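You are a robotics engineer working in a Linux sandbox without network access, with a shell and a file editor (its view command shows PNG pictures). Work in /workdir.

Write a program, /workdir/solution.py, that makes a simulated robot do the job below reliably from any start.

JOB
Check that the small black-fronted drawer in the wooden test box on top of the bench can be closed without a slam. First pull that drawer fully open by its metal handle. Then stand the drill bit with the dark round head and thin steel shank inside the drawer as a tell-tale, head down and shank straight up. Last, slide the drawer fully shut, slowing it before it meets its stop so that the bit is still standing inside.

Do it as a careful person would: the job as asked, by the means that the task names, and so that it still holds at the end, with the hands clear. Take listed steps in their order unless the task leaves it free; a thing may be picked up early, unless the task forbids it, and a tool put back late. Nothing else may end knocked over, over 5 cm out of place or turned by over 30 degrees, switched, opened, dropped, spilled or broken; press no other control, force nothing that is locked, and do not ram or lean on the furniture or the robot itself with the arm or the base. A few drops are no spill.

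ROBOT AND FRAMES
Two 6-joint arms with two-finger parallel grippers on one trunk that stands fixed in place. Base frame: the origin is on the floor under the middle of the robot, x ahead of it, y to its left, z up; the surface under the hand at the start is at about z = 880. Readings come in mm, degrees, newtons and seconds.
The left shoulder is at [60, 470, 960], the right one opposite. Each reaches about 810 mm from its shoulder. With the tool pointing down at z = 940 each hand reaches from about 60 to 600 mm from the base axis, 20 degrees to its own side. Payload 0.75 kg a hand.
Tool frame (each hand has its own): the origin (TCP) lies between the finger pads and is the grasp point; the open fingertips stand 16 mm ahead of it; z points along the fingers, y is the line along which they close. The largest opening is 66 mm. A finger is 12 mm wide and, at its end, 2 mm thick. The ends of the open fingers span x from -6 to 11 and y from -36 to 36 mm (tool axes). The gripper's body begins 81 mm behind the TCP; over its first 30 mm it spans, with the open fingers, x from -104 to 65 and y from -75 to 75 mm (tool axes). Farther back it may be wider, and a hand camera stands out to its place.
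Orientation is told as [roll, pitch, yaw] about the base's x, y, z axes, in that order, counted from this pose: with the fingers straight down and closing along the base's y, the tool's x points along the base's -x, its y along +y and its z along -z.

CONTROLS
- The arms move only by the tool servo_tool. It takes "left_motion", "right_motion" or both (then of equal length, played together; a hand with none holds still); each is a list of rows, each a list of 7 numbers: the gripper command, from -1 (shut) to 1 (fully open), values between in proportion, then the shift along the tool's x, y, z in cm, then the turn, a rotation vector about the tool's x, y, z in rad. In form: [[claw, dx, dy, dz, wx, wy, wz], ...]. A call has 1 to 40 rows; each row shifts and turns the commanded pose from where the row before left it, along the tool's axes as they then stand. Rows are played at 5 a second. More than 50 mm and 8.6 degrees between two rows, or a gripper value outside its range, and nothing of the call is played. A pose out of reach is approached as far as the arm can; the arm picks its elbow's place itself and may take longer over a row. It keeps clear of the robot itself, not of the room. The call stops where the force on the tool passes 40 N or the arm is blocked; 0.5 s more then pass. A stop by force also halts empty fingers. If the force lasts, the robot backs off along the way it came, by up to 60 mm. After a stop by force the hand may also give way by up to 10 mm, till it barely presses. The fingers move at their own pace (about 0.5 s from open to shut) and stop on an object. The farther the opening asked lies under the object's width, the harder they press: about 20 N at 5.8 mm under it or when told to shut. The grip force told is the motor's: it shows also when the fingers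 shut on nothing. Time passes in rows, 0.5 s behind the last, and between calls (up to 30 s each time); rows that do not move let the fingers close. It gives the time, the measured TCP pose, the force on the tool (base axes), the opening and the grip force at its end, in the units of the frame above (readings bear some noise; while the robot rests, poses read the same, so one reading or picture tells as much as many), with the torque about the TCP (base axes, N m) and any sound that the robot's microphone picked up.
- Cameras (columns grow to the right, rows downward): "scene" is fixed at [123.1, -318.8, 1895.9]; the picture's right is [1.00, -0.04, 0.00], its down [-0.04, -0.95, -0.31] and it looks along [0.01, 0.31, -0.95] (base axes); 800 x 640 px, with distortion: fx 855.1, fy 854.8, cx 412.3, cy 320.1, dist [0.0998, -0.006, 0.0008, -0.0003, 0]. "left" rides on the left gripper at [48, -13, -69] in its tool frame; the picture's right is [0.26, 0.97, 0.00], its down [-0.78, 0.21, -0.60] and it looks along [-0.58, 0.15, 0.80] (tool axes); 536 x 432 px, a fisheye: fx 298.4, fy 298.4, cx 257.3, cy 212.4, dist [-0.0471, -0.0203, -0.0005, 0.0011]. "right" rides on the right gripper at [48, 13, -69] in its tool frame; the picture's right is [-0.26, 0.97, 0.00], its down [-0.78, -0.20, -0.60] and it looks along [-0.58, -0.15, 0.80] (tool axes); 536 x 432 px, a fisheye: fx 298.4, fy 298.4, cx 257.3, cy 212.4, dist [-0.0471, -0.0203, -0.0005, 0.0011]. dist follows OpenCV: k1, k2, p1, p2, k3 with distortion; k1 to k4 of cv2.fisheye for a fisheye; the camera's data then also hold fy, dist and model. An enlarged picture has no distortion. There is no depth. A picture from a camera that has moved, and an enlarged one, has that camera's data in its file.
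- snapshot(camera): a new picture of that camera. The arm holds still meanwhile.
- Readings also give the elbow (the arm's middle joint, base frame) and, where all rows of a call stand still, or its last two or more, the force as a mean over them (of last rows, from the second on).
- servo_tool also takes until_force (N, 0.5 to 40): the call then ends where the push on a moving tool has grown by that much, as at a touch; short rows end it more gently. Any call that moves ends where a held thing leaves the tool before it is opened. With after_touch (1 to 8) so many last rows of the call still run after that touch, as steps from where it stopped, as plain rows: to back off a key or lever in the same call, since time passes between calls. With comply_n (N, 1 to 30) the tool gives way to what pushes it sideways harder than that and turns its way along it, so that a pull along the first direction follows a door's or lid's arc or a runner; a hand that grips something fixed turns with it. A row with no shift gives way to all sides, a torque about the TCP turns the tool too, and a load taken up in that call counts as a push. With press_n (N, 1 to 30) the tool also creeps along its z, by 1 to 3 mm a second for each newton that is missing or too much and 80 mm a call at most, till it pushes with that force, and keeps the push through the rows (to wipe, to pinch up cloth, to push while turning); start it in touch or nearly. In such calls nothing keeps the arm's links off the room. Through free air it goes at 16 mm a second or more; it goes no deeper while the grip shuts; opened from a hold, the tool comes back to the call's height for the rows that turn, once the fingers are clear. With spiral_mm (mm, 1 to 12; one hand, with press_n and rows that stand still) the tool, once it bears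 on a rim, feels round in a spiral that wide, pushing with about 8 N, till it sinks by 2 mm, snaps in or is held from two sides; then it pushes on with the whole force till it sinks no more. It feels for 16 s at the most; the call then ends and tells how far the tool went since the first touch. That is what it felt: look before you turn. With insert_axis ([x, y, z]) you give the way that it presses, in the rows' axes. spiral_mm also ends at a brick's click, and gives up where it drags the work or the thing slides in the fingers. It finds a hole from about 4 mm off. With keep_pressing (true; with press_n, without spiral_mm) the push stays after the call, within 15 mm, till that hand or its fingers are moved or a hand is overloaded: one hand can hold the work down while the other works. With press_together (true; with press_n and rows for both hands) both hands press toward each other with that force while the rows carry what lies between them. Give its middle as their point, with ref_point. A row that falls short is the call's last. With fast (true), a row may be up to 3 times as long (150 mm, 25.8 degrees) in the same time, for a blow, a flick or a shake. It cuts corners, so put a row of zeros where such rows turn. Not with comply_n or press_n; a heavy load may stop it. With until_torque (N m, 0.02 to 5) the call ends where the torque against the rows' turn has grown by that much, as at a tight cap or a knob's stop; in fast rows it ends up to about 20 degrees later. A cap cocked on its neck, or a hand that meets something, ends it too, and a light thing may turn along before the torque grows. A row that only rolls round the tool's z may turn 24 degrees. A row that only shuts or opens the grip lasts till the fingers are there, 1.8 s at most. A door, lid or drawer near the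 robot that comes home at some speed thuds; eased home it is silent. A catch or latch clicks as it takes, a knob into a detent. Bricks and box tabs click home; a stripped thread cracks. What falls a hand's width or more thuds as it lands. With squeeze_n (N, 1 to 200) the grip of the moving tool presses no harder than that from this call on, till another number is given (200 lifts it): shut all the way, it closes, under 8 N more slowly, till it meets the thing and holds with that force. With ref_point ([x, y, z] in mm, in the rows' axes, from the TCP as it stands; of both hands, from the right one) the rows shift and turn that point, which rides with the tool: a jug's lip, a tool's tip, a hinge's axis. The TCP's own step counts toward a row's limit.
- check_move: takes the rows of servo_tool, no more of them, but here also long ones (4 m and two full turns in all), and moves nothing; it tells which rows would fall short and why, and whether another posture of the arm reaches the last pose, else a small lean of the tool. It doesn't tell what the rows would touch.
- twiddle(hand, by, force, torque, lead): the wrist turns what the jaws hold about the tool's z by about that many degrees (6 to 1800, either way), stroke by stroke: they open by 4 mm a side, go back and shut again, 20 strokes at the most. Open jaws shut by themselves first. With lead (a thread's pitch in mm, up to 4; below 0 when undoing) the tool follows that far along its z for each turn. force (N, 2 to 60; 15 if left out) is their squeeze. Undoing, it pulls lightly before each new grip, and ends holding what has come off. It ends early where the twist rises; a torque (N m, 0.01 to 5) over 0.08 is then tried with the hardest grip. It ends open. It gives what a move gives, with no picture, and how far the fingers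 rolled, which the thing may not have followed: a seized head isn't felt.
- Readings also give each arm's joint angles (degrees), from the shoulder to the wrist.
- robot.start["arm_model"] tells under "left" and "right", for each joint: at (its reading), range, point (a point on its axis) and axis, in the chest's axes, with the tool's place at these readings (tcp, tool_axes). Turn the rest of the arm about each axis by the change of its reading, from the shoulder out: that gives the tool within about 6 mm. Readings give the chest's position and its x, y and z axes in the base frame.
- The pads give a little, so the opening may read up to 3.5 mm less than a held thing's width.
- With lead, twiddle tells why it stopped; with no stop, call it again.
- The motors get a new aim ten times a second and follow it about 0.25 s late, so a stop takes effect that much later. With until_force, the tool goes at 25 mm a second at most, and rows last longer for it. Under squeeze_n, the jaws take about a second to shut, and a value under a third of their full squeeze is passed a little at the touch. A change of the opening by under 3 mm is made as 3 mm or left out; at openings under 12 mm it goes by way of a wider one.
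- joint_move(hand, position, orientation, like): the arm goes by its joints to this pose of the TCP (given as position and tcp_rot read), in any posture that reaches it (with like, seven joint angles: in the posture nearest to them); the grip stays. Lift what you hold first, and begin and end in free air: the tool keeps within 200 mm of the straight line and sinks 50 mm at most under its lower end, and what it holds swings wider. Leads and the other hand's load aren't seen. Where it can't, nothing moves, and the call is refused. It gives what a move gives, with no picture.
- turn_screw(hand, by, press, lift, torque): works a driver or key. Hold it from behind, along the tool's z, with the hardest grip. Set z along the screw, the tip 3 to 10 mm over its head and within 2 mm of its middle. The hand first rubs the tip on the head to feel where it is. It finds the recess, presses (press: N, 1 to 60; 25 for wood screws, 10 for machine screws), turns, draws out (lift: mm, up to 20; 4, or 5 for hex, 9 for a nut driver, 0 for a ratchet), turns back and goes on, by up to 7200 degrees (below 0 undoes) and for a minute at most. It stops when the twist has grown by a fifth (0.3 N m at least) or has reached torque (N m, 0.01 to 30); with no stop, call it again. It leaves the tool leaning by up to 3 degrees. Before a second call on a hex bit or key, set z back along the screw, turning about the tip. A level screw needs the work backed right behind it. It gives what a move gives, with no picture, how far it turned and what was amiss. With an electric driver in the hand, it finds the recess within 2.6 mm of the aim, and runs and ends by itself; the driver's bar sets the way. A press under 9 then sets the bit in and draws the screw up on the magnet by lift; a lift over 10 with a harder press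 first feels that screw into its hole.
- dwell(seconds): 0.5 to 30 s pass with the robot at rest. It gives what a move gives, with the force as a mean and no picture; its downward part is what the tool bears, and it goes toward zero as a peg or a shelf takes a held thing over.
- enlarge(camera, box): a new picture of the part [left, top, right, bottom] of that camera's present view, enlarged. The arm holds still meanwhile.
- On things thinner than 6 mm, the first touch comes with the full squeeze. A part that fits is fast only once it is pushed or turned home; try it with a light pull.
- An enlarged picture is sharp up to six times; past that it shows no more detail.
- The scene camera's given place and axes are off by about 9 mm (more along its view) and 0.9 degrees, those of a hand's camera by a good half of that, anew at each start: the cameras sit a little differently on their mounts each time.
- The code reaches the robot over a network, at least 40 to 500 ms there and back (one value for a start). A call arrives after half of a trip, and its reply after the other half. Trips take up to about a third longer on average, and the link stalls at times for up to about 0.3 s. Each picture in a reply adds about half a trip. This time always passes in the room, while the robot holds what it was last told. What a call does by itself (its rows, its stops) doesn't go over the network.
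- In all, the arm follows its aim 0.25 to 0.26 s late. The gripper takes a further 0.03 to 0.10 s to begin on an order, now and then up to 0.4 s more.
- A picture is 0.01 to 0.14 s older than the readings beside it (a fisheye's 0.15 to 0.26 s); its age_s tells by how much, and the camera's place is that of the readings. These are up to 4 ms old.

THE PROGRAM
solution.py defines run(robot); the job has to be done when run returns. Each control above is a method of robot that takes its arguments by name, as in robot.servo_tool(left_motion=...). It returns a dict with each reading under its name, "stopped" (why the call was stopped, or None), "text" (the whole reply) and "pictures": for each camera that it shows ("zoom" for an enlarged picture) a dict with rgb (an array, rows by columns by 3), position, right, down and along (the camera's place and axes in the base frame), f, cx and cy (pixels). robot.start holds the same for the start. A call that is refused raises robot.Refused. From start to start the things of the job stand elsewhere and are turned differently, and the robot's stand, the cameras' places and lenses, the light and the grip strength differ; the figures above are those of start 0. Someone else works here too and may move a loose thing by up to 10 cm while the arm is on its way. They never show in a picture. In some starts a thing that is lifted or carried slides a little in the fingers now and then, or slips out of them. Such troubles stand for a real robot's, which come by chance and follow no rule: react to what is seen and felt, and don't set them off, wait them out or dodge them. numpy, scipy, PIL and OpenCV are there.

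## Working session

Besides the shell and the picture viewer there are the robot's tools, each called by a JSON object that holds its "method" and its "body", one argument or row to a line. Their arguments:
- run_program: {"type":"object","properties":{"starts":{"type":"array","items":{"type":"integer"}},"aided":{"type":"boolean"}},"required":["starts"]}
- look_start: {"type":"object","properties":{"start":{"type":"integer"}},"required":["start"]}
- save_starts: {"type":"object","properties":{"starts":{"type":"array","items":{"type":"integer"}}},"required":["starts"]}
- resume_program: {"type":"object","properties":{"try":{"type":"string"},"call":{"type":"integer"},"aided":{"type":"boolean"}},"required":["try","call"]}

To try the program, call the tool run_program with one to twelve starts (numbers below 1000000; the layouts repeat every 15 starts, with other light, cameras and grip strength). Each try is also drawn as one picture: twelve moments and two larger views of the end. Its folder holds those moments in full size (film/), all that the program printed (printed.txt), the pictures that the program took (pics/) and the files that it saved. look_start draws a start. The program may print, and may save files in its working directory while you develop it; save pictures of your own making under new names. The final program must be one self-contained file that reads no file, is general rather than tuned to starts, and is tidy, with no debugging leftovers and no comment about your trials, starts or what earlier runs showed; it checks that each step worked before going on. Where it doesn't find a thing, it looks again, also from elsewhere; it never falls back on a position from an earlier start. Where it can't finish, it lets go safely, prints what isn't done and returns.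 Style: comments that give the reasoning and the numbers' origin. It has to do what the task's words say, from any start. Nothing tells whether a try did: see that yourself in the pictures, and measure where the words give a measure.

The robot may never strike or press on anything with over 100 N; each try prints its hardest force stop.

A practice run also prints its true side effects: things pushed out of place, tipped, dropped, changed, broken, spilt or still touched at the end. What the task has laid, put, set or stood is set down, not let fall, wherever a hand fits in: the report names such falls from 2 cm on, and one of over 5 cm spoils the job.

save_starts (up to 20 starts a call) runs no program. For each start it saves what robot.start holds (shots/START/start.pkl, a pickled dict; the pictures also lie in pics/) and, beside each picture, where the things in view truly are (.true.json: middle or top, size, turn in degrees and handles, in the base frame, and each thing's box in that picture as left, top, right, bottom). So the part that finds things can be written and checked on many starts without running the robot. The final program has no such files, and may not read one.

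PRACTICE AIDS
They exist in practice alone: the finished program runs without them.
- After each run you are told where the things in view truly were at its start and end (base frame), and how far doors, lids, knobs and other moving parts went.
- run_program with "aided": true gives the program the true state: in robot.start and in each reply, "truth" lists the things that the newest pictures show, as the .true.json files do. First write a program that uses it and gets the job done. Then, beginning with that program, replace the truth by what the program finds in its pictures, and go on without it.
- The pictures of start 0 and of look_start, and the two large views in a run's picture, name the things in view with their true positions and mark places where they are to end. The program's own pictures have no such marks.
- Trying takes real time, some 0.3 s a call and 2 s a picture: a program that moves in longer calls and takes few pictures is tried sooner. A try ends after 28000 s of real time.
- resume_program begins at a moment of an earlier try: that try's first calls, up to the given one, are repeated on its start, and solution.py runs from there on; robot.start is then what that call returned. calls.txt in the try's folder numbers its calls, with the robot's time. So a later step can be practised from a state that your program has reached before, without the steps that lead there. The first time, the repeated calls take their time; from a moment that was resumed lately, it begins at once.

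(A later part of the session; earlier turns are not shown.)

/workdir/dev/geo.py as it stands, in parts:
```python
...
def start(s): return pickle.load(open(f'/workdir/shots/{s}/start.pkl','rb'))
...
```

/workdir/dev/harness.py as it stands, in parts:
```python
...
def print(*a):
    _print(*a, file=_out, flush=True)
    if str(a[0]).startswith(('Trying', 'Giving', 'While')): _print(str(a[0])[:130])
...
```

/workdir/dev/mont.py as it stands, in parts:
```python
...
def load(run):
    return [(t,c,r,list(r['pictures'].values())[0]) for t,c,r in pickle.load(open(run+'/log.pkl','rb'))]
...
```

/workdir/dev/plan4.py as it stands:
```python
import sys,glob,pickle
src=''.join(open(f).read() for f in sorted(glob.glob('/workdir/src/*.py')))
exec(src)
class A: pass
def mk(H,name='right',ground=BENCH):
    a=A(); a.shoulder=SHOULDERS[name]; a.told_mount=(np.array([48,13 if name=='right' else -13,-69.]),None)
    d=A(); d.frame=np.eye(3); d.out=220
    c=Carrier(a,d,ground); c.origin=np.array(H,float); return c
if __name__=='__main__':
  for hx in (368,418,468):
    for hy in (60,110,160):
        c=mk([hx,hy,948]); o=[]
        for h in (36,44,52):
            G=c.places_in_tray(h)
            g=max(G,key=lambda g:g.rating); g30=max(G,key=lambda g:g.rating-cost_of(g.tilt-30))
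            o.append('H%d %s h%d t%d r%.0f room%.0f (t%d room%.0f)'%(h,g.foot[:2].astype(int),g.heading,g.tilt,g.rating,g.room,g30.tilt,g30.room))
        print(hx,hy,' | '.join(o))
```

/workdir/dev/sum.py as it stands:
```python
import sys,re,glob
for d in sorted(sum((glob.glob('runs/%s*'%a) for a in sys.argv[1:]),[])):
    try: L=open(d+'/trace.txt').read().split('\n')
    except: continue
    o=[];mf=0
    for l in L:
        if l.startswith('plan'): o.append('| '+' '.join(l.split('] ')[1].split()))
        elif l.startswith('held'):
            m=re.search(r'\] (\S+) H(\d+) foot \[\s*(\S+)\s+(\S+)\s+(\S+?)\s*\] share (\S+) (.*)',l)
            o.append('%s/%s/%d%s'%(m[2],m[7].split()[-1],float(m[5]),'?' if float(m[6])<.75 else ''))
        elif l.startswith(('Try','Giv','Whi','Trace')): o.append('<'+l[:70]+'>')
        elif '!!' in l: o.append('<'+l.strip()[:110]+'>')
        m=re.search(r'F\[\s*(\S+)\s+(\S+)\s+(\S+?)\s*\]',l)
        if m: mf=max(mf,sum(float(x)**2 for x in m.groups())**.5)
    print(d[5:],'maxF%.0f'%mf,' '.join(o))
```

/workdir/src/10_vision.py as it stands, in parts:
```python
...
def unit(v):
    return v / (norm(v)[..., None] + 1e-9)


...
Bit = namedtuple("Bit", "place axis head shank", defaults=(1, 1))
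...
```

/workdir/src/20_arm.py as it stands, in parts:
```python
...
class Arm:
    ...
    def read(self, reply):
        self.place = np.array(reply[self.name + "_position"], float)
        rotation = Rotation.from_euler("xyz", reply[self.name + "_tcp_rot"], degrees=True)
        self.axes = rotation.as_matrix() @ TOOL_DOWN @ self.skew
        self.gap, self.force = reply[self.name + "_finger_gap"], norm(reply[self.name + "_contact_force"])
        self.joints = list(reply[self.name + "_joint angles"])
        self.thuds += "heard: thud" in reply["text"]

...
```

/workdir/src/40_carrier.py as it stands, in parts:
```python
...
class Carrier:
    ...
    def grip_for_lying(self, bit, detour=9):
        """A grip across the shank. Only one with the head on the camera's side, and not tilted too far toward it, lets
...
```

{"method": "run_program", "body": {
  "starts": [172,173,174,175,176,178],
  "aided": true
}}

```text
start 172: the program ran to its end; ended at 378 s after 194 calls; force stops 0; side effects: none; picture: runs/048_start172/film.png
truly, at the start (base frame, mm): test drawer middle [523.0, 160.0, 937.0], slid to 0.0 (shut 0.0, open 220.0); 26 mm cup bit middle [267.0, -131.0, 914.0], turned 87.0 degrees; runner tester switch middle [397.0, -40.0, 978.0], turned to -0.0 degrees (shut 0.0, open 90.0); runner tester zero button middle [403.0, -40.0, 920.0], slid to -0.0 (shut 0.0, open 5.0); blank plaque middle [289.0, -208.0, 889.0], turned -90.0 degrees; branding press ram middle [469.0, -310.0, 1043.0], slid to -0.0 (shut 0.0, open 44.0); grooved carcass middle [370.0, 502.0, 927.0], turned 180.0 degrees; dowels drawer middle [444.0, 94.0, 716.0], slid to 0.0 (shut 0.0, open 336.0); die heater switch middle [347.0, -465.0, 928.0], turned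 to -0.0 degrees (shut 0.0, open 90.0)
truly, at the end (base frame, mm): test drawer middle [523.0, 160.0, 937.0], slid to -0.0 (shut 0.0, open 220.0); 26 mm cup bit middle [501.0, 123.0, 953.0], turned -179.0 degrees; runner tester switch middle [397.0, -40.0, 978.0], turned to -0.0 degrees (shut 0.0, open 90.0); runner tester zero button middle [403.0, -40.0, 920.0], slid to -0.0 (shut 0.0, open 5.0); blank plaque middle [289.0, -208.0, 889.0], turned -90.0 degrees; branding press ram middle [469.0, -310.0, 1043.0], slid to -0.0 (shut 0.0, open 44.0); dowels drawer middle [444.0, 94.0, 716.0], slid to 0.0 (shut 0.0, open 336.0); branding press lever middle [473.0, -365.0, 1280.0], turned to -0.0 degrees (shut 0.0, open 80.0); die heater switch middle [347.0, -465.0, 928.0], turned to -0.0 degrees (shut 0.0, open 90.0)
truly, parts that move: test drawer slides from 0 (shut) to 220 (open) mm: 0 at the start, 0 to 220 on the way, -0 at the end; runner tester switch turns from 0 (shut) to 90 (open) degrees: -0 at the start, -0 to -0 on the way, -0 at the end; runner tester zero button slides from 0 (shut) to 5 (open) mm: -0 at the start, -0 to -0 on the way, -0 at the end; branding press ram slides from 0 (shut) to 44 (open) mm: -0 at the start, -0 to -0 on the way, -0 at the end; dowels drawer slides from 0 (shut) to 336 (open) mm: 0 at the start, 0 to 0 on the way, 0 at the end; die heater switch turns from 0 (shut) to 90 (open) degrees: -0 at the start, -0 to -0 on the way, -0 at the end; branding press lever turns from 0 (shut) to 80 (open) degrees: -0 at the start, -0 to -0 on the way, -0 at the end; screws drawer slides from 0 (shut) to 336 (open) mm: 0 at the start, 0 to 0 on the way, 0 at the end
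Trying again: forced drop.

start 173: the program ran to its end; ended at 475 s after 281 calls; force stops 0; side effects: none; picture: runs/048_start173/film.png
truly, at the start (base frame, mm): test drawer middle [523.0, 160.0, 937.0], slid to 0.0 (shut 0.0, open 220.0); 26 mm cup bit middle [401.0, -183.0, 914.0], turned 46.0 degrees; runner tester switch middle [397.0, -40.0, 978.0], turned to -0.0 degrees (shut 0.0, open 90.0); runner tester zero button middle [403.0, -40.0, 920.0], slid to -0.0 (shut 0.0, open 5.0); grooved carcass middle [370.0, 502.0, 927.0], turned 180.0 degrees; branding press ram middle [469.0, -310.0, 1043.0], slid to -0.0 (shut 0.0, open 44.0); blank plaque middle [289.0, -326.0, 889.0], turned -90.0 degrees; mortised block middle [590.0, 482.0, 899.0], turned 180.0 degrees; branding press lever middle [473.0, -365.0, 1280.0], turned to -0.0 degrees (shut 0.0, open 80.0); cable sleeve middle [540.0, 592.0, 894.0], turned -180.0 degrees; dowels drawer middle [444.0, 94.0, 716.0], slid to 0.0 (shut 0.0, open 336.0); die heater switch middle [347.0, -465.0, 928.0], turned to -0.0 degrees (shut 0.0, open 90.0)
truly, at the end (base frame, mm): test drawer middle [523.0, 160.0, 937.0], slid to -0.0 (shut 0.0, open 220.0); 26 mm cup bit middle [513.0, 132.0, 953.0], turned -125.0 degrees; runner tester switch middle [397.0, -40.0, 978.0], turned to -0.0 degrees (shut 0.0, open 90.0); runner tester zero button middle [403.0, -40.0, 920.0], slid to -0.0 (shut 0.0, open 5.0); blank plaque middle [289.0, -326.0, 889.0], turned -90.0 degrees; branding press ram middle [469.0, -310.0, 1043.0], slid to -0.0 (shut 0.0, open 44.0); dowels drawer middle [444.0, 94.0, 716.0], slid to 0.0 (shut 0.0, open 336.0); grooved carcass middle [370.0, 502.0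, 927.0], turned 180.0 degrees; die heater switch middle [347.0, -465.0, 928.0], turned to -0.0 degrees (shut 0.0, open 90.0); branding press lever middle [473.0, -365.0, 1280.0], turned to -0.0 degrees (shut 0.0, open 80.0); mortised block middle [590.0, 482.0, 899.0], turned 180.0 degrees
truly, parts that move: test drawer slides from 0 (shut) to 220 (open) mm: 0 at the start, 0 to 220 on the way, -0 at the end; runner tester switch turns from 0 (shut) to 90 (open) degrees: -0 at the start, -0 to -0 on the way, -0 at the end; runner tester zero button slides from 0 (shut) to 5 (open) mm: -0 at the start, -0 to -0 on the way, -0 at the end; branding press ram slides from 0 (shut) to 44 (open) mm: -0 at the start, -0 to -0 on the way, -0 at the end; branding press lever turns from 0 (shut) to 80 (open) degrees: -0 at the start, -0 to -0 on the way, -0 at the end; dowels drawer slides from 0 (shut) to 336 (open) mm: 0 at the start, 0 to 0 on the way, 0 at the end; die heater switch turns from 0 (shut) to 90 (open) degrees: -0 at the start, -0 to -0 on the way, -0 at the end; screws drawer slides from 0 (shut) to 336 (open) mm: 0 at the start, 0 to 0 on the way, 0 at the end
Trying again: forced drop.
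Trying again: the bit did not come to stand.
Trying again: the bit did not come to stand.

start 174: the program ran to its end; ended at 290 s after 137 calls; force stops 0; side effects: cup bit tipped; cup bit was dropped, not set down; 26 mm cup bit was let fall 7 cm into its place; picture: runs/048_start174/film.png
truly, at the start (base frame, mm): test drawer middle [523.0, 160.0, 937.0], slid to 0.0 (shut 0.0, open 220.0); 26 mm cup bit middle [325.0, -325.0, 914.0], turned -129.0 degrees; runner tester switch middle [397.0, -40.0, 978.0], turned to -0.0 degrees (shut 0.0, open 90.0); runner tester zero button middle [403.0, -40.0, 920.0], slid to -0.0 (shut 0.0, open 5.0); branding press ram middle [469.0, -310.0, 1043.0], slid to -0.0 (shut 0.0, open 44.0); blank plaque middle [289.0, -423.0, 889.0], turned -90.0 degrees; branding press lever middle [473.0, -365.0, 1280.0], turned to -0.0 degrees (shut 0.0, open 80.0); die heater switch middle [347.0, -465.0, 928.0], turned to -0.0 degrees (shut 0.0, open 90.0); dowels drawer middle [444.0, 94.0, 716.0], slid to 0.0 (shut 0.0, open 336.0)
truly, at the end (base frame, mm): test drawer middle [303.0, 160.0, 937.0], slid to 220.0 (shut 0.0, open 220.0); 26 mm cup bit middle [288.0, -174.0, 890.0], turned -72.0 degrees; test drawer tray top [319.0, 160.0, 919.0], turned -90.0 degrees; branding press ram middle [469.0, -310.0, 1043.0], slid to -0.0 (shut 0.0, open 44.0); runner tester switch middle [397.0, -40.0, 978.0], turned to -0.0 degrees (shut 0.0, open 90.0); runner tester zero button middle [403.0, -40.0, 920.0], slid to -0.0 (shut 0.0, open 5.0); blank plaque middle [289.0, -423.0, 889.0], turned -90.0 degrees; die heater switch middle [347.0, -465.0, 928.0], turned to -0.0 degrees (shut 0.0, open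 90.0); branding press lever middle [473.0, -365.0, 1280.0], turned to -0.0 degrees (shut 0.0, open 80.0)
truly, parts that move: test drawer slides from 0 (shut) to 220 (open) mm: 0 at the start, 0 to 220 on the way, 220 at the end; runner tester switch turns from 0 (shut) to 90 (open) degrees: -0 at the start, -0 to -0 on the way, -0 at the end; runner tester zero button slides from 0 (shut) to 5 (open) mm: -0 at the start, -0 to -0 on the way, -0 at the end; branding press ram slides from 0 (shut) to 44 (open) mm: -0 at the start, -0 to -0 on the way, -0 at the end; branding press lever turns from 0 (shut) to 80 (open) degrees: -0 at the start, -0 to -0 on the way, -0 at the end; die heater switch turns from 0 (shut) to 90 (open) degrees: -0 at the start, -0 to -0 on the way, -0 at the end; dowels drawer slides from 0 (shut) to 336 (open) mm: 0 at the start, 0 to 0 on the way, 0 at the end; screws drawer slides from 0 (shut) to 336 (open) mm: 0 at the start, 0 to 0 on the way, 0 at the end
Trying again: forced drop.
Trying again: the bit was not found.
Trying again: the bit was not found.
Trying again: the bit was not found.
Trying again: the bit was not found.
Trying again: the bit was not found.
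Trying again: the bit was not found.
Trying again: the bit was not found.
Trying again: the bit was not found.
Giving up: the bit was not found. Not done: the bit does not stand in the drawer; the drawer is not shut on the bit.

start 175: the program ran to its end; ended at 402 s after 146 calls; force stops 0; side effects: cup bit tipped; cup bit was dropped, not set down; picture: runs/048_start175/film.png
truly, at the start (base frame, mm): test drawer middle [523.0, 110.0, 937.0], slid to 0.0 (shut 0.0, open 220.0); 26 mm cup bit middle [361.0, -149.0, 914.0], turned 75.0 degrees; runner tester switch middle [397.0, -90.0, 978.0], turned to -0.0 degrees (shut 0.0, open 90.0); runner tester zero button middle [403.0, -90.0, 920.0], slid to -0.0 (shut 0.0, open 5.0); branding press ram middle [469.0, -360.0, 1043.0], slid to -0.0 (shut 0.0, open 44.0); grooved carcass middle [370.0, 452.0, 927.0], turned 180.0 degrees; blank plaque middle [289.0, -406.0, 889.0], turned -90.0 degrees; dowels drawer middle [444.0, 44.0, 716.0], slid to 0.0 (shut 0.0, open 336.0)
truly, at the end (base frame, mm): test drawer middle [303.0, 110.0, 937.0], slid to 220.0 (shut 0.0, open 220.0); 26 mm cup bit middle [143.0, -152.0, 55.0], turned 89.0 degrees; test drawer tray top [319.0, 110.0, 919.0], turned -90.0 degrees; branding press ram middle [469.0, -360.0, 1043.0], slid to -0.0 (shut 0.0, open 44.0); runner tester switch middle [397.0, -90.0, 978.0], turned to -0.0 degrees (shut 0.0, open 90.0); blank plaque middle [289.0, -406.0, 889.0], turned -90.0 degrees; runner tester zero button middle [403.0, -90.0, 920.0], slid to -0.0 (shut 0.0, open 5.0); die heater switch middle [347.0, -515.0, 928.0], turned to -0.0 degrees (shut 0.0, open 90.0); branding press lever middle [473.0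, -415.0, 1280.0], turned to -0.0 degrees (shut 0.0, open 80.0); grooved carcass middle [370.0, 452.0, 927.0], turned 180.0 degrees
truly, parts that move: test drawer slides from 0 (shut) to 220 (open) mm: 0 at the start, 0 to 220 on the way, 220 at the end; runner tester switch turns from 0 (shut) to 90 (open) degrees: -0 at the start, -0 to -0 on the way, -0 at the end; runner tester zero button slides from 0 (shut) to 5 (open) mm: -0 at the start, -0 to -0 on the way, -0 at the end; branding press ram slides from 0 (shut) to 44 (open) mm: -0 at the start, -0 to -0 on the way, -0 at the end; dowels drawer slides from 0 (shut) to 336 (open) mm: 0 at the start, 0 to 0 on the way, 0 at the end; die heater switch turns from 0 (shut) to 90 (open) degrees: -0 at the start, -0 to -0 on the way, -0 at the end; branding press lever turns from 0 (shut) to 80 (open) degrees: -0 at the start, -0 to -0 on the way, -0 at the end; screws drawer slides from 0 (shut) to 336 (open) mm: 0 at the start, 0 to 0 on the way, 0 at the end
Trying again: forced drop.
Trying again: the bit was not found.
Trying again: the bit was not found.
Trying again: the bit was not found.
Trying again: the bit was not found.
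Trying again: there is no room for the hand before the bit.
Trying again: there is no room for the hand at the bit.
Trying again: the bit was not found.
Trying again: the bit was not found.
Giving up: the bit was not found. Not done: the bit does not stand in the drawer; the drawer is not shut on the bit.

start 176: the program ran to its end; ended at 515 s after 221 calls; force stops 0; side effects: cup bit tipped; cup bit was dropped, not set down; 26 mm cup bit was let fall 7 cm into its place; picture: runs/048_start176/film.png
truly, at the start (base frame, mm): test drawer middle [523.0, 110.0, 937.0], slid to 0.0 (shut 0.0, open 220.0); 26 mm cup bit middle [279.0, -286.0, 914.0], turned -178.0 degrees; runner tester switch middle [397.0, -90.0, 978.0], turned to -0.0 degrees (shut 0.0, open 90.0); runner tester zero button middle [403.0, -90.0, 920.0], slid to -0.0 (shut 0.0, open 5.0); grooved carcass middle [370.0, 452.0, 927.0], turned 180.0 degrees; dowels drawer middle [444.0, 44.0, 716.0], slid to 0.0 (shut 0.0, open 336.0); die heater switch middle [347.0, -515.0, 928.0], turned to -0.0 degrees (shut 0.0, open 90.0); blank plaque middle [289.0, -511.0, 889.0], turned -90.0 degrees
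truly, at the end (base frame, mm): test drawer middle [303.0, 110.0, 937.0], slid to 220.0 (shut 0.0, open 220.0); 26 mm cup bit middle [325.0, -255.0, 890.0], turned -169.0 degrees; test drawer tray top [319.0, 110.0, 919.0], turned -90.0 degrees; runner tester switch middle [397.0, -90.0, 978.0], turned to -0.0 degrees (shut 0.0, open 90.0); runner tester zero button middle [403.0, -90.0, 920.0], slid to -0.0 (shut 0.0, open 5.0); branding press ram middle [469.0, -360.0, 1043.0], slid to -0.0 (shut 0.0, open 44.0); blank plaque middle [289.0, -511.0, 889.0], turned -90.0 degrees; die heater switch middle [347.0, -515.0, 928.0], turned to -0.0 degrees (shut 0.0, open 90.0); branding press lever middle [473.0, -415.0, 1280.0], turned to -0.0 degrees (shut 0.0, open 80.0); grooved carcass middle [370.0, 452.0, 927.0], turned 180.0 degrees
truly, parts that move: test drawer slides from 0 (shut) to 220 (open) mm: 0 at the start, 0 to 220 on the way, 220 at the end; runner tester switch turns from 0 (shut) to 90 (open) degrees: -0 at the start, -0 to -0 on the way, -0 at the end; runner tester zero button slides from 0 (shut) to 5 (open) mm: -0 at the start, -0 to -0 on the way, -0 at the end; dowels drawer slides from 0 (shut) to 336 (open) mm: 0 at the start, 0 to 0 on the way, 0 at the end; die heater switch turns from 0 (shut) to 90 (open) degrees: -0 at the start, -0 to -0 on the way, -0 at the end; branding press ram slides from 0 (shut) to 44 (open) mm: -0 at the start, -0 to -0 on the way, -0 at the end; branding press lever turns from 0 (shut) to 80 (open) degrees: -0 at the start, -0 to -0 on the way, -0 at the end; screws drawer slides from 0 (shut) to 336 (open) mm: 0 at the start, 0 to 0 on the way, 0 at the end
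Trying again: forced drop.
Trying again: there is no room for the hand at the bit.
Trying again: there is no room for the hand at the bit.
Trying again: there is no room for the hand at the bit.
Trying again: there is no room for the hand at the bit.
Trying again: there is no room for the hand at the bit.
Trying again: there is no room for the hand at the bit.
Trying again: there is no room for the hand at the bit.
Trying again: there is no room for the hand at the bit.
Giving up: there is no room for the hand at the bit. Not done: the bit does not stand in the drawer; the drawer is not shut on the

start 178: the program ran to its end; ended at 436 s after 252 calls; force stops 0; side effects: none; picture: runs/048_start178/film.png
truly, at the start (base frame, mm): test drawer middle [623.0, 60.0, 937.0], slid to 0.0 (shut 0.0, open 220.0); 26 mm cup bit middle [365.0, -89.0, 914.0], turned -100.0 degrees; runner tester switch middle [497.0, -140.0, 978.0], turned to -0.0 degrees (shut 0.0, open 90.0); runner tester zero button middle [503.0, -140.0, 920.0], slid to -0.0 (shut 0.0, open 5.0); blank plaque middle [389.0, -281.0, 889.0], turned -90.0 degrees; grooved carcass middle [470.0, 402.0, 927.0], turned 180.0 degrees; branding press ram middle [569.0, -410.0, 1043.0], slid to -0.0 (shut 0.0, open 44.0); dowels drawer middle [544.0, -6.0, 716.0], slid to 0.0 (shut 0.0, open 336.0)
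truly, at the end (base frame, mm): test drawer middle [623.0, 60.0, 937.0], slid to -0.0 (shut 0.0, open 220.0); 26 mm cup bit middle [631.0, 79.0, 953.0], turned 102.0 degrees; runner tester switch middle [497.0, -140.0, 978.0], turned to -0.0 degrees (shut 0.0, open 90.0); blank plaque middle [389.0, -281.0, 889.0], turned -90.0 degrees; runner tester zero button middle [503.0, -140.0, 920.0], slid to -0.0 (shut 0.0, open 5.0); dowels drawer middle [544.0, -6.0, 716.0], slid to 0.0 (shut 0.0, open 336.0); branding press ram middle [569.0, -410.0, 1043.0], slid to -0.0 (shut 0.0, open 44.0); grooved carcass middle [470.0, 402.0, 927.0], turned 180.0 degrees; die heater switch middle [447.0, -565.0, 928.0], turned to -0.0 degrees (shut 0.0, open 90.0); branding press lever middle [573.0, -465.0, 1280.0], turned to -0.0 degrees (shut 0.0, open 80.0)
truly, parts that move: test drawer slides from 0 (shut) to 220 (open) mm: 0 at the start, 0 to 220 on the way, -0 at the end; runner tester switch turns from 0 (shut) to 90 (open) degrees: -0 at the start, -0 to -0 on the way, -0 at the end; runner tester zero button slides from 0 (shut) to 5 (open) mm: -0 at the start, -0 to -0 on the way, -0 at the end; branding press ram slides from 0 (shut) to 44 (open) mm: -0 at the start, -0 to -0 on the way, -0 at the end; dowels drawer slides from 0 (shut) to 336 (open) mm: 0 at the start, 0 to 0 on the way, 0 at the end; branding press lever turns from 0 (shut) to 80 (open) degrees: -0 at the start, -0 to -0 on the way, -0 at the end; die heater switch turns from 0 (shut) to 90 (open) degrees: -0 at the start, -0 to -0 on the way, -0 at the end; screws drawer slides from 0 (shut) to 336 (open) mm: 0 at the start, 0 to 0 on the way, 0 at the end
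Trying again: forced drop.
```

```bash
cd /workdir; awk '/forced drop/{f=1} f' runs/048_start174/trace.txt | head -32 | cut -c1-170; echo; awk '/forced drop/{f=1} f' runs/048_start176/trace.txt | grep -v "bit err" | head -22 | cut -c1-170;  awk '/forced drop/{f=1} f' runs/048_start176/trace.txt | grep  "bit err" | head -12 | cut -c1-170; python3 dev/sum.py 048_start173 | cut -c1-1200
```

```text
Trying again: forced drop.
 54 R withdraw<rise            t100 p[ 312.4 -161.7 1024.6] lag[2.3 1.7 7. ] r0.7 F[ 0  5 -9] g0.0 f17
 55 R withdraw<rise            t102 p[ 281.7 -207.6 1070.4] lag[-0.1 -0.5 -0.3] r0.8 F[ 8 10  0] g0.0 f17
 56 R rise<after_trouble_with_bit t103 p[ 281.6 -207.7 1070.2] lag[ 0.  -0.4 -0.1] r0.7 F[ 8 11  0] g0.0 f17
 57 R after_trouble_with_bit<persist t104 p[ 281.5 -207.9 1070.1] lag[ 0.1 -0.2  0. ] r0.7 F[6 9 1] g0.0 f17
   !! 58 None ['right hand out of reach, approached as far as the arm can: row 2 (row 2: joint 4 at its end (1 is at the shoulder); short by 8.0 mm and 6.0 degrees)']
 58 R watch_bench<find_on_bench t105 p[ 277.  -206.4 1068.3] lag[0. 0. 0.] r0.0 F[ 4 -1 -8] g65.6 f0
 59   bit err[-23.  222.   -0.3] ax[54.9 14.3 -7.8] head 0.64 shank 0.58 ([288.0, -174.0, 890.0], 98)
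 59   bit err[103.2 255.3  -5.1] ax[-54.1  14.5 -12.3] head 0.67 shank 0.81 ([288.0, -174.0, 890.0], 98)
   !! 60 None ['right hand out of reach, approached as far as the arm can: row 1 (row 1: joint 4 at its end (1 is at the shoulder); short by 7.0 mm and 5.0 degrees)']
 60 R watch_bench<find_on_bench t111 p[ 277.  -206.3 1070. ] lag[0. 0. 0.] r0.0 F[ 4  4 -6] g65.6 f0
 61   bit err[-22.6 229.9  -7.5] ax[56.2  7.8 -8. ] head 0.67 shank 0.59 ([288.0, -174.0, 890.0], 98)
   !! 62 None ['right hand out of reach, approached as far as the arm can: row 1 (row 1: joint 4 at its end (1 is at the shoulder); short by 14.0 mm and 5.0 degrees)']
 62 R watch_bench<find_on_bench t116 p[ 276.5 -207.  1069.7] lag[0. 0. 0.] r0.0 F[ 0 -2 -8] g65.6 f0
 63   bit err[-22.9 220.7  -0.5] ax[54.9 14.2 -8. ] head 0.65 shank 0.72 ([288.0, -174.0, 890.0], 98)
 63   bit err[104.6 244.4  -2.8] ax[-50.4  26.   -8.3] head 0.68 shank 0.66 ([288.0, -174.0, 890.0], 98)
   !! 64 None ['right hand out of reach, approached as far as the arm can: row 1 (row 1: joint 4 at its end (1 is at the shoulder); short by 2.0 mm and 5.0 degrees)']
 64 R watch_bench<find_on_bench t122 p[ 276.5 -207.3 1070.9] lag[0. 0. 0.] r0.0 F[-3  0 -8] g65.6 f0
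 65   bit err[109.5 255.5 -13.9] ax[-55.8   9.6  -8.6] head 0.66 shank 0.64 ([288.0, -174.0, 890.0], 98)
Trying again: the bit was not found.
 66 R after_trouble_with_bit<persist t128 p[ 276.8 -207.1 1072.6] lag[-0.3 -0.2 -1.7] r0.2 F[-2  0 -4] g65.6 f0
   !! 67 None ['right hand out of reach, approached as far as the arm can: row 1 (row 1: joint 4 at its end (1 is at the shoulder); short by 8.0 mm and 5.0 degrees)']
 67 R watch_bench<find_on_bench t129 p[ 277.  -207.2 1072.8] lag[0. 0. 0.] r0.0 F[-1 -2 -3] g65.6 f0
 68   bit err[110.2 257.8  -8.2] ax[-52.1  22.1  -8.6] head 0.73 shank 0.61 ([288.0, -174.0, 890.0], 98)
   !! 69 None ['right hand out of reach, approached as far as the arm can: row 1 (row 1: joint 4 at its end (1 is at the shoulder); short by 7.0 mm and 5.0 degrees)']
 69 R watch_bench<find_on_bench t134 p[ 277.6 -208.9 1071.8] lag[0. 0. 0.] r0.0 F[-1  2 -6] g65.6 f0
 70   bit err[ 94.3 230.7   5.7] ax[-53.9  17.4  -8.8] head 0.67 shank 0.55 ([288.0, -174.0, 890.0], 98)
   !! 71 None ['right hand out of reach, approached as far as the arm can: row 1 (row 1: joint 4 at its end (1 is at the shoulder); short by 16.0 mm and 5.0 degrees)']
 71 R watch_bench<find_on_bench t140 p[ 277.5 -209.6 1072.5] lag[0. 0. 0.] r0.0 F[-2 -4 -7] g65.6 f0
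 72   bit err[105.8 245.7  -9.4] ax[-55.5  11.2  -8.6] head 0.73 shank 0.61 ([288.0, -174.0, 890.0], 98)
   !! 73 None ['right hand out of reach, approached as far as the arm can: row 1 (row 1: joint 4 at its end (1 is at the shoulder); short by 2.0 mm and 5.0 degrees)']
 73 R watch_bench<find_on_bench t146 p[ 278.4 -209.6 1074.3] lag[0. 0. 0.] r0.0 F[-3 -1 -4] g65.6 f0

Trying again: forced drop.
 57 R withdraw<rise            t100 p[ 299.3 -169.5 1006.8] lag[-0.2  1.7  7.6] r0.9 F[ 2  2 -7] g0.0 f17
 58 R withdraw<rise            t102 p[ 286.7 -174.9 1075.6] lag[-1.1  2.2  7.3] r1.0 F[ 2  2 -8] g0.0 f17
 59 R rise<after_trouble_with_bit t103 p[ 286.7 -174.8 1076.1] lag[-1.1  2.1  6.8] r0.9 F[ 2  1 -7] g0.0 f17
 60 R after_trouble_with_bit<persist t104 p[ 286.5 -174.6 1076.4] lag[-0.9  1.9  6.5] r0.8 F[ 2  2 -7] g0.0 f18
 61 R watch_bench<find_on_bench t107 p[ 220.9 -169.6 1086.6] lag[0.9 1.7 2.3] r0.7 F[ 2  0 -5] g65.9 f0
 63 R watch_bench<find_on_bench t114 p[ 223.  -367.8 1091.5] lag[-1.2 -0.1 -2.6] r0.8 F[5 8 6] g65.9 f0
 65 R watch_bench<find_on_bench t122 p[ 240.7 -125.5 1093.1] lag[ 1.1  7.6 -4.2] r0.6 F[ -4 -13  -7] g65.9 f0
 67 R watch_bench<find_on_bench t129 p[ 272.2 -266.7 1088.8] lag[-0.4 -1.2  0.1] r0.8 F[ 7 12  5] g65.9 f0
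 69 R hover<see_from_two_sides t138 p[ 323.6 -297.2 1008.8] lag[ 1.   1.2 -6. ] r1.3 F[-5  1  0] g65.9 f0
 71 R hover<see_from_two_sides t141 p[ 279.2 -247.2 1004.9] lag[ 1.5  4.3 -2.1] r1.0 F[ -4 -10  -5] g65.9 f0
plan r0.3 [ -65.8 -339.4  -64.5] h-66 t20 H46 room6.3 s20
 73 R hover<pick               t148 p[ 269.7 -240.8  981.3] lag[ 0.9  4.  -4. ] r1.1 F[-4 -9 -3] g65.9 f0
Trying again: there is no room for the hand at the bit.
 75 R withdraw<rise            t150 p[ 270.1 -240.2  988.3] lag[ 0.5  3.4 -0.2] r0.5 F[-2 -5 -7] g65.9 f0
 76 R withdraw<rise            t153 p[ 240.4 -226.8 1044.9] lag[-0.   2.9  5. ] r1.0 F[ 2  3 -8] g65.9 f0
 77 R rise<after_trouble_with_bit t154 p[ 240.7 -226.3 1058.7] lag[-0.3  2.4  5.2] r0.8 F[ 0  2 -9] g65.9 f0
 78 R after_trouble_with_bit<persist t154 p[ 240.7 -226.2 1059.1] lag[-0.3  2.3  4.8] r0.7 F[ 1  2 -7] g65.9 f0
 79 R watch_bench<find_on_bench t158 p[ 221.1 -173.9 1093.1] lag[ 0.7  6.  -4.2] r1.1 F[ -3 -11  -9] g65.9 f0
 81 R watch_bench<find_on_bench t165 p[ 220.9 -368.6 1089.2] lag[ 0.9  0.7 -0.3] r0.9 F[5 9 8] g65.9 f0
 83 R watch_bench<find_on_bench t173 p[ 241.2 -123.9 1095.7] lag[ 0.6  6.  -6.8] r1.0 F[ -4 -12  -5] g65.9 f0
 85 R watch_bench<find_on_bench t180 p[ 272.8 -265.8 1088.6] lag[-1.  -2.1  0.3] r0.8 F[ 7 11  3] g65.9 f0
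 62   bit err[23.6 18.5 17.7] ax[ 0.   0.  57.3] head 1.00 shank 0.45 ([325.0, -255.0, 890.0], 98)
 62   bit err[ 33.9  -5.8 -12.9] ax[ 23.9 -51.3  -9.2] head 1.00 shank 0.80 ([325.0, -255.0, 890.0], 98)
 62   bit err[ 56.  -38.5  15.9] ax[ 13.4 -53.6 -15.2] head 0.64 shank 0.84 ([325.0, -255.0, 890.0], 98)
 64   bit err[ 26.6   1.4 -11. ] ax[ 24.  -51.3  -8.5] head 1.00 shank 0.67 ([325.0, -255.0, 890.0], 98)
 64   bit err[ 64.9 -45.4 -12.4] ax[-13.1 -55.1  -8.6] head 0.64 shank 0.52 ([325.0, -255.0, 890.0], 98)
 66   bit err[15.6 16.9 10.2] ax[ 0.   0.  57.3] head 1.00 shank 0.46 ([325.0, -255.0, 890.0], 98)
 66   bit err[192.5 190.8  27.3] ax[ 0.   0.  57.3] head 0.66 shank 0.69 ([325.0, -255.0, 890.0], 98)
 66   bit err[ 23.4  -6.4 -15.6] ax[ 22.9 -51.8  -8.8] head 1.00 shank 0.82 ([325.0, -255.0, 890.0], 98)
 66   bit err[218.2 211.1  -9.4] ax[41.5 38.6 -8.6] head 0.67 shank 0.90 ([325.0, -255.0, 890.0], 98)
 66   bit err[ 86.8 -11.4  -5.2] ax[ 54.6  14.1 -10.1] head 0.65 shank 0.58 ([325.0, -255.0, 890.0], 98)
 68   bit err[24.4 21.6  1.3] ax[ 0.   0.  57.3] head 0.75 shank 0.52 ([325.0, -255.0, 890.0], 98)
 68   bit err[ 73.9 -49.1 -11. ] ax[  3.6 -56.6  -8.4] head 0.70 shank 0.67 ([325.0, -255.0, 890.0], 98)
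048_start173 maxF32 | h10 t32 H52 room10.1 s0 | h20 t28 H52 room10.3 s0 52/1/-73 52/1/-44 <Trying again: forced drop.> | h28 t0 H46 room62.4 s0 | h27 t0 H46 room45.3 s0 46/98/-49? 46/96/-23? 46/97/31? | h0 t20 H46 room8.5 s0 | h0 t20 H46 room10.4 s0 46/98/-53 46/99/-34 46/99/14 46/23/-20 46/23/-47 46/23/-47 <Trying again: the bit did not come to stand.> 46/24/-46 46/99/16 46/24/-19 46/24/-46 48/24/-48? <Trying again: the bit did not come to stand.> 46/25/-44 46/100/16 46/25/-19 46/25/-46 47/25/-47? | h60 t30 H36 room40.4 s0 | h65 t30 H36 room42.4 s0 36/0/-70 36/2/-45 37/3/-33 36/3/24 36/2/18 36/2/-4 36/1/-31
```

```bash
cd /workdir; grep -c "at its end" runs/0*/trace.txt | grep -v ":0"; grep -h -m2 "at its end" runs/0*/trace.txt | cut -c1-200 | head -20; python3 - <<'E'
import pickle
s=pickle.load(open('/workdir/shots/0/start.pkl','rb'))
for j in s['arm_model']['right']['joints'] if 'joints' in s['arm_model']['right'] else s['arm_model']['right'].items(): print(j)
E
awk '/forced drop/{exit} 1' runs/048_start174/trace.txt | tail -12 | cut -c1-200; head -c 600 runs/048_start174/calls.txt; grep -n "^5[0-9]\b" runs/048_start174/calls.txt | cut -c1-400
```

```text
runs/020_start0/trace.txt:7
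runs/035_start148/trace.txt:2
runs/040_start159/trace.txt:4
runs/048_start174/trace.txt:36
[300, -250, 960] -179 right hand would fall short: row 22, 23, 24, 25, 26, 27, 28, 29, 30 (row 22: joint 6 at its end (1 is at the shoulder); short by 3.0 mm and 5.0 degrees; another posture of the ar
[300, -250, 960] -150 right hand would fall short: row 27, 28, 29, 30 (row 27: joint 6 at its end (1 is at the shoulder); short by 3.0 mm and 5.0 degrees; another posture of the arm reaches the last p
   !! 28 None ['right hand out of reach, approached as far as the arm can: row 4 (row 4: joint 5 at its end (1 is at the shoulder); short by 9.0 mm and 0.0 degrees)']
   !! 29 None ['right hand out of reach, approached as far as the arm can: row 1 (row 1: joint 5 at its end (1 is at the shoulder); short by 9.0 mm and 0.0 degrees)']
   !! 110 None ['right hand out of reach, approached as far as the arm can: row 12 (row 12: joint 6 at its end (1 is at the shoulder); short by 3.0 mm and 6.0 degrees)']
   !! 112 None ['right hand out of reach, approached as far as the arm can: row 1 (row 1: joint 6 at its end (1 is at the shoulder); short by 11.0 mm and 6.0 degrees)']
   !! 58 None ['right hand out of reach, approached as far as the arm can: row 2 (row 2: joint 4 at its end (1 is at the shoulder); short by 8.0 mm and 6.0 degrees)']
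   !! 60 None ['right hand out of reach, approached as far as the arm can: row 1 (row 1: joint 4 at its end (1 is at the shoulder); short by 7.0 mm and 5.0 degrees)']
('at', [59.78, 10.06, 0.0, 70.22, -0.07, 100.31, 59.71])
('range', [[-175.0, 175.0], [-104.0, 70.0], [0.0, 0.0], [2.0, 178.0], [-175.0, 175.0], [-105.0, 126.0], [-175.0, 175.0]])
('point', [[60.0, -470.0, -48.1], [60.0, -470.0, 0.0], [60.0, -470.0, 0.0], [115.9, -374.0, 285.0], [215.1, -203.7, 318.8], [264.7, -118.5, 335.6], [264.3, -119.5, 230.9]])
('axis', [[0.0, 0.0, 1.0], [-0.8641, 0.5033, 0.0], [0.0, 0.0, 0.0], [-0.8641, 0.5033, 0.0], [0.4961, 0.8517, 0.1689], [-0.864, 0.5035, -0.0012], [-0.0041, -0.0095, -0.9999]])
('slides', [False, False, False, False, False, False, False])
('tcp', [264.0, -120.4, 135.9])
('tool_axes', [[-1.0, -0.0002, 0.0033], [-0.0003, 1.0, -0.0095], [-0.0033, -0.0095, -0.9999]])
 43   bit err[ 1.9  2.5 -0. ] ax[ 0.4 -0.3 57.3] head 0.94 shank 0.97 ([325.0, -325.0, 914.0], 0)
 44 R bring<pick               t84 p[ 325.6 -322.1  939.1] lag[ 0.2 -2.  -5.9] r1.5 F[-1  1  7] g32.0 f0
 45   bit err[0.9 2.3 0.1] ax[ 0.3 -0.4 57.3] head 0.80 shank 0.95 ([325.0, -325.0, 914.0], 0)
 45   bit err[ 2.5  1.9 -0.2] ax[ 3.4 -1.  57.2] head 0.81 shank 0.92 ([325.0, -325.0, 914.0], 0)
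 46 R pick<take_bit            t85 p[ 325.7 -322.3  938.9] lag[ 0.1 -1.8 -5.7] r1.4 F[-4  0  6] g8.8 f21
held [28.1 -0.6 43.7] 33.0 H52 foot [ -37.8 -485.5  -71.9] share 0.84 [325.0, -324.0, 915.0] 1
 48 R pick<take_bit            t88 p[ 323.4 -325.1  967. ] lag[2.4 1.  6.2] r1.1 F[  4   1 -11] g9.0 f22
held [27.6 -0.2 44.2] 32.1 H52 foot [ -41.  -489.   -40.2] share 0.68 [322.0, -327.0, 943.0] 1
 50 R _carry2<carry_beside     t95 p[ 311.4 -162.7  987.9] lag[ 3.3  2.7 -3.1] r0.7 F[-10  -7   1] g9.0 f22
 51 R _carry2<carry_beside     t96 p[ 311.7 -162.   989.2] lag[ 3.   2.  -4.4] r1.1 F[-8 -6  2] g45.0 f0
 52 R _carry2<carry_beside     t97 p[ 311.6 -160.8 1022.4] lag[3.1 0.8 7.4] r0.8 F[-1  4 -8] g45.0 f0
 53 R _carry2<carry_beside     t98 p[ 312.3 -161.3 1023.6] lag[2.4 1.3 6.2] r0.7 F[ 4  5 -6] g0.0 f18
1 1.9 s joint_move
2 4.5 s servo_tool
3 4.6 s snapshot
4 8.4 s servo_tool
5 11.8 s servo_tool
6 11.9 s snapshot
7 15.2 s servo_tool
8 15.3 s snapshot
9 19.6 s servo_tool
10 19.7 s snapshot
11 22.1 s servo_tool
12 22.2 s snapshot
13 24.3 s servo_tool
14 24.4 s snapshot
15 26.4 s servo_tool
16 27.7 s servo_tool
17 28.7 s servo_tool
18 28.8 s snapshot
19 31.6 s servo_tool
20 33.6 s servo_tool
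21 35.6 s servo_tool
22 37.8 s servo_tool
23 40.4 s servo_tool
24 42.2 s servo_tool
25 44.1 s servo_tool
26 45.9 s servo_tool
27 47.7 s servo_tool
28 49.5 s servo_tool
29 51.0 s servo_tool
30 52.2 s servo_to50:50 94.7 s servo_tool
51:51 95.9 s servo_tool
52:52 97.3 s servo_tool
53:53 98.5 s servo_tool
54:54 99.5 s servo_tool
55:55 101.7 s servo_tool
56:56 102.7 s servo_tool
57:57 103.7 s servo_tool
58:58 104.9 s servo_tool
59:59 105.0 s snapshot
```

```bash
cd /workdir; grep -A4 "^ 73 R hover" runs/048_start176/trace.txt | cut -c1-150; grep "trued right" runs/048_start176/trace.txt; cat > /tmp/p5.py <<'E'
exec(open('/workdir/dev/plan4.py').read().split("if __name__")[0])
c=mk([368,110,948])
ax=unit(np.array([24,-51.3,-8.3]))
for dx in (-10,0,10,20):
    b=Bit(np.array([325.+dx,-255,890])-27.5*ax,ax)
    print(dx,c.grip_for_lying(b))
E
python3 /tmp/p5.py; python3 dev/show.py 3 1.2 48.176:70,72,74
```

```text
 73 R hover<pick               t148 p[ 269.7 -240.8  981.3] lag[ 0.9  4.  -4. ] r1.1 F[-4 -9 -3] g65.9 f0
 74   bit err[ 30.9  -5.6 -13.6] ax[ 27.3 -49.6  -8.9] head 0.64 shank 0.60 ([325.0, -255.0, 890.0], 98)
 74   bit err[19.9 -1.2  2.1] ax[ 23.5 -51.6  -8.4] head 1.00 shank 0.78 ([325.0, -255.0, 890.0], 98)
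 74   bit err[19.9 -1.3  2. ] ax[ 23.5 -51.6  -8.4] head 1.00 shank 0.78 ([325.0, -255.0, 890.0], 98)
Trying again: there is no room for the hand at the bit.
      trued right err[3.8 2.1 4.8] skew[-2.4 -0.6  1.8]
-10 Grip(rating=np.float64(2.276809346074012), foot=array([ -67.46505032, -334.08095494,  -52.99750343]), heading=np.float64(-64.92810259046463), tilt=np.float64(20.0), height=46, room=np.float64(8.276809346074012), side=np.float64(20.0))
0 Grip(rating=np.float64(-6.437928317798466), foot=array([ -57.46505032, -334.08095494,  -52.99750343]), heading=np.float64(-64.92810259046465), tilt=np.float64(0.0), height=46, room=np.float64(-4.437928317798466), side=np.float64(10.0))
10 Grip(rating=np.float64(-9.055814524903628), foot=array([ -47.46505032, -334.08095494,  -52.99750343]), heading=np.float64(-64.92810259046463), tilt=np.float64(0.0), height=46, room=np.float64(-9.055814524903628), side=np.float64(0.0))
20 Grip(rating=np.float64(-9.931096437840154), foot=array([ -37.46505032, -334.08095494,  -52.99750343]), heading=np.float64(-64.92810259046465), tilt=np.float64(0.0), height=46, room=np.float64(-9.931096437840154), side=np.float64(0.0))
```

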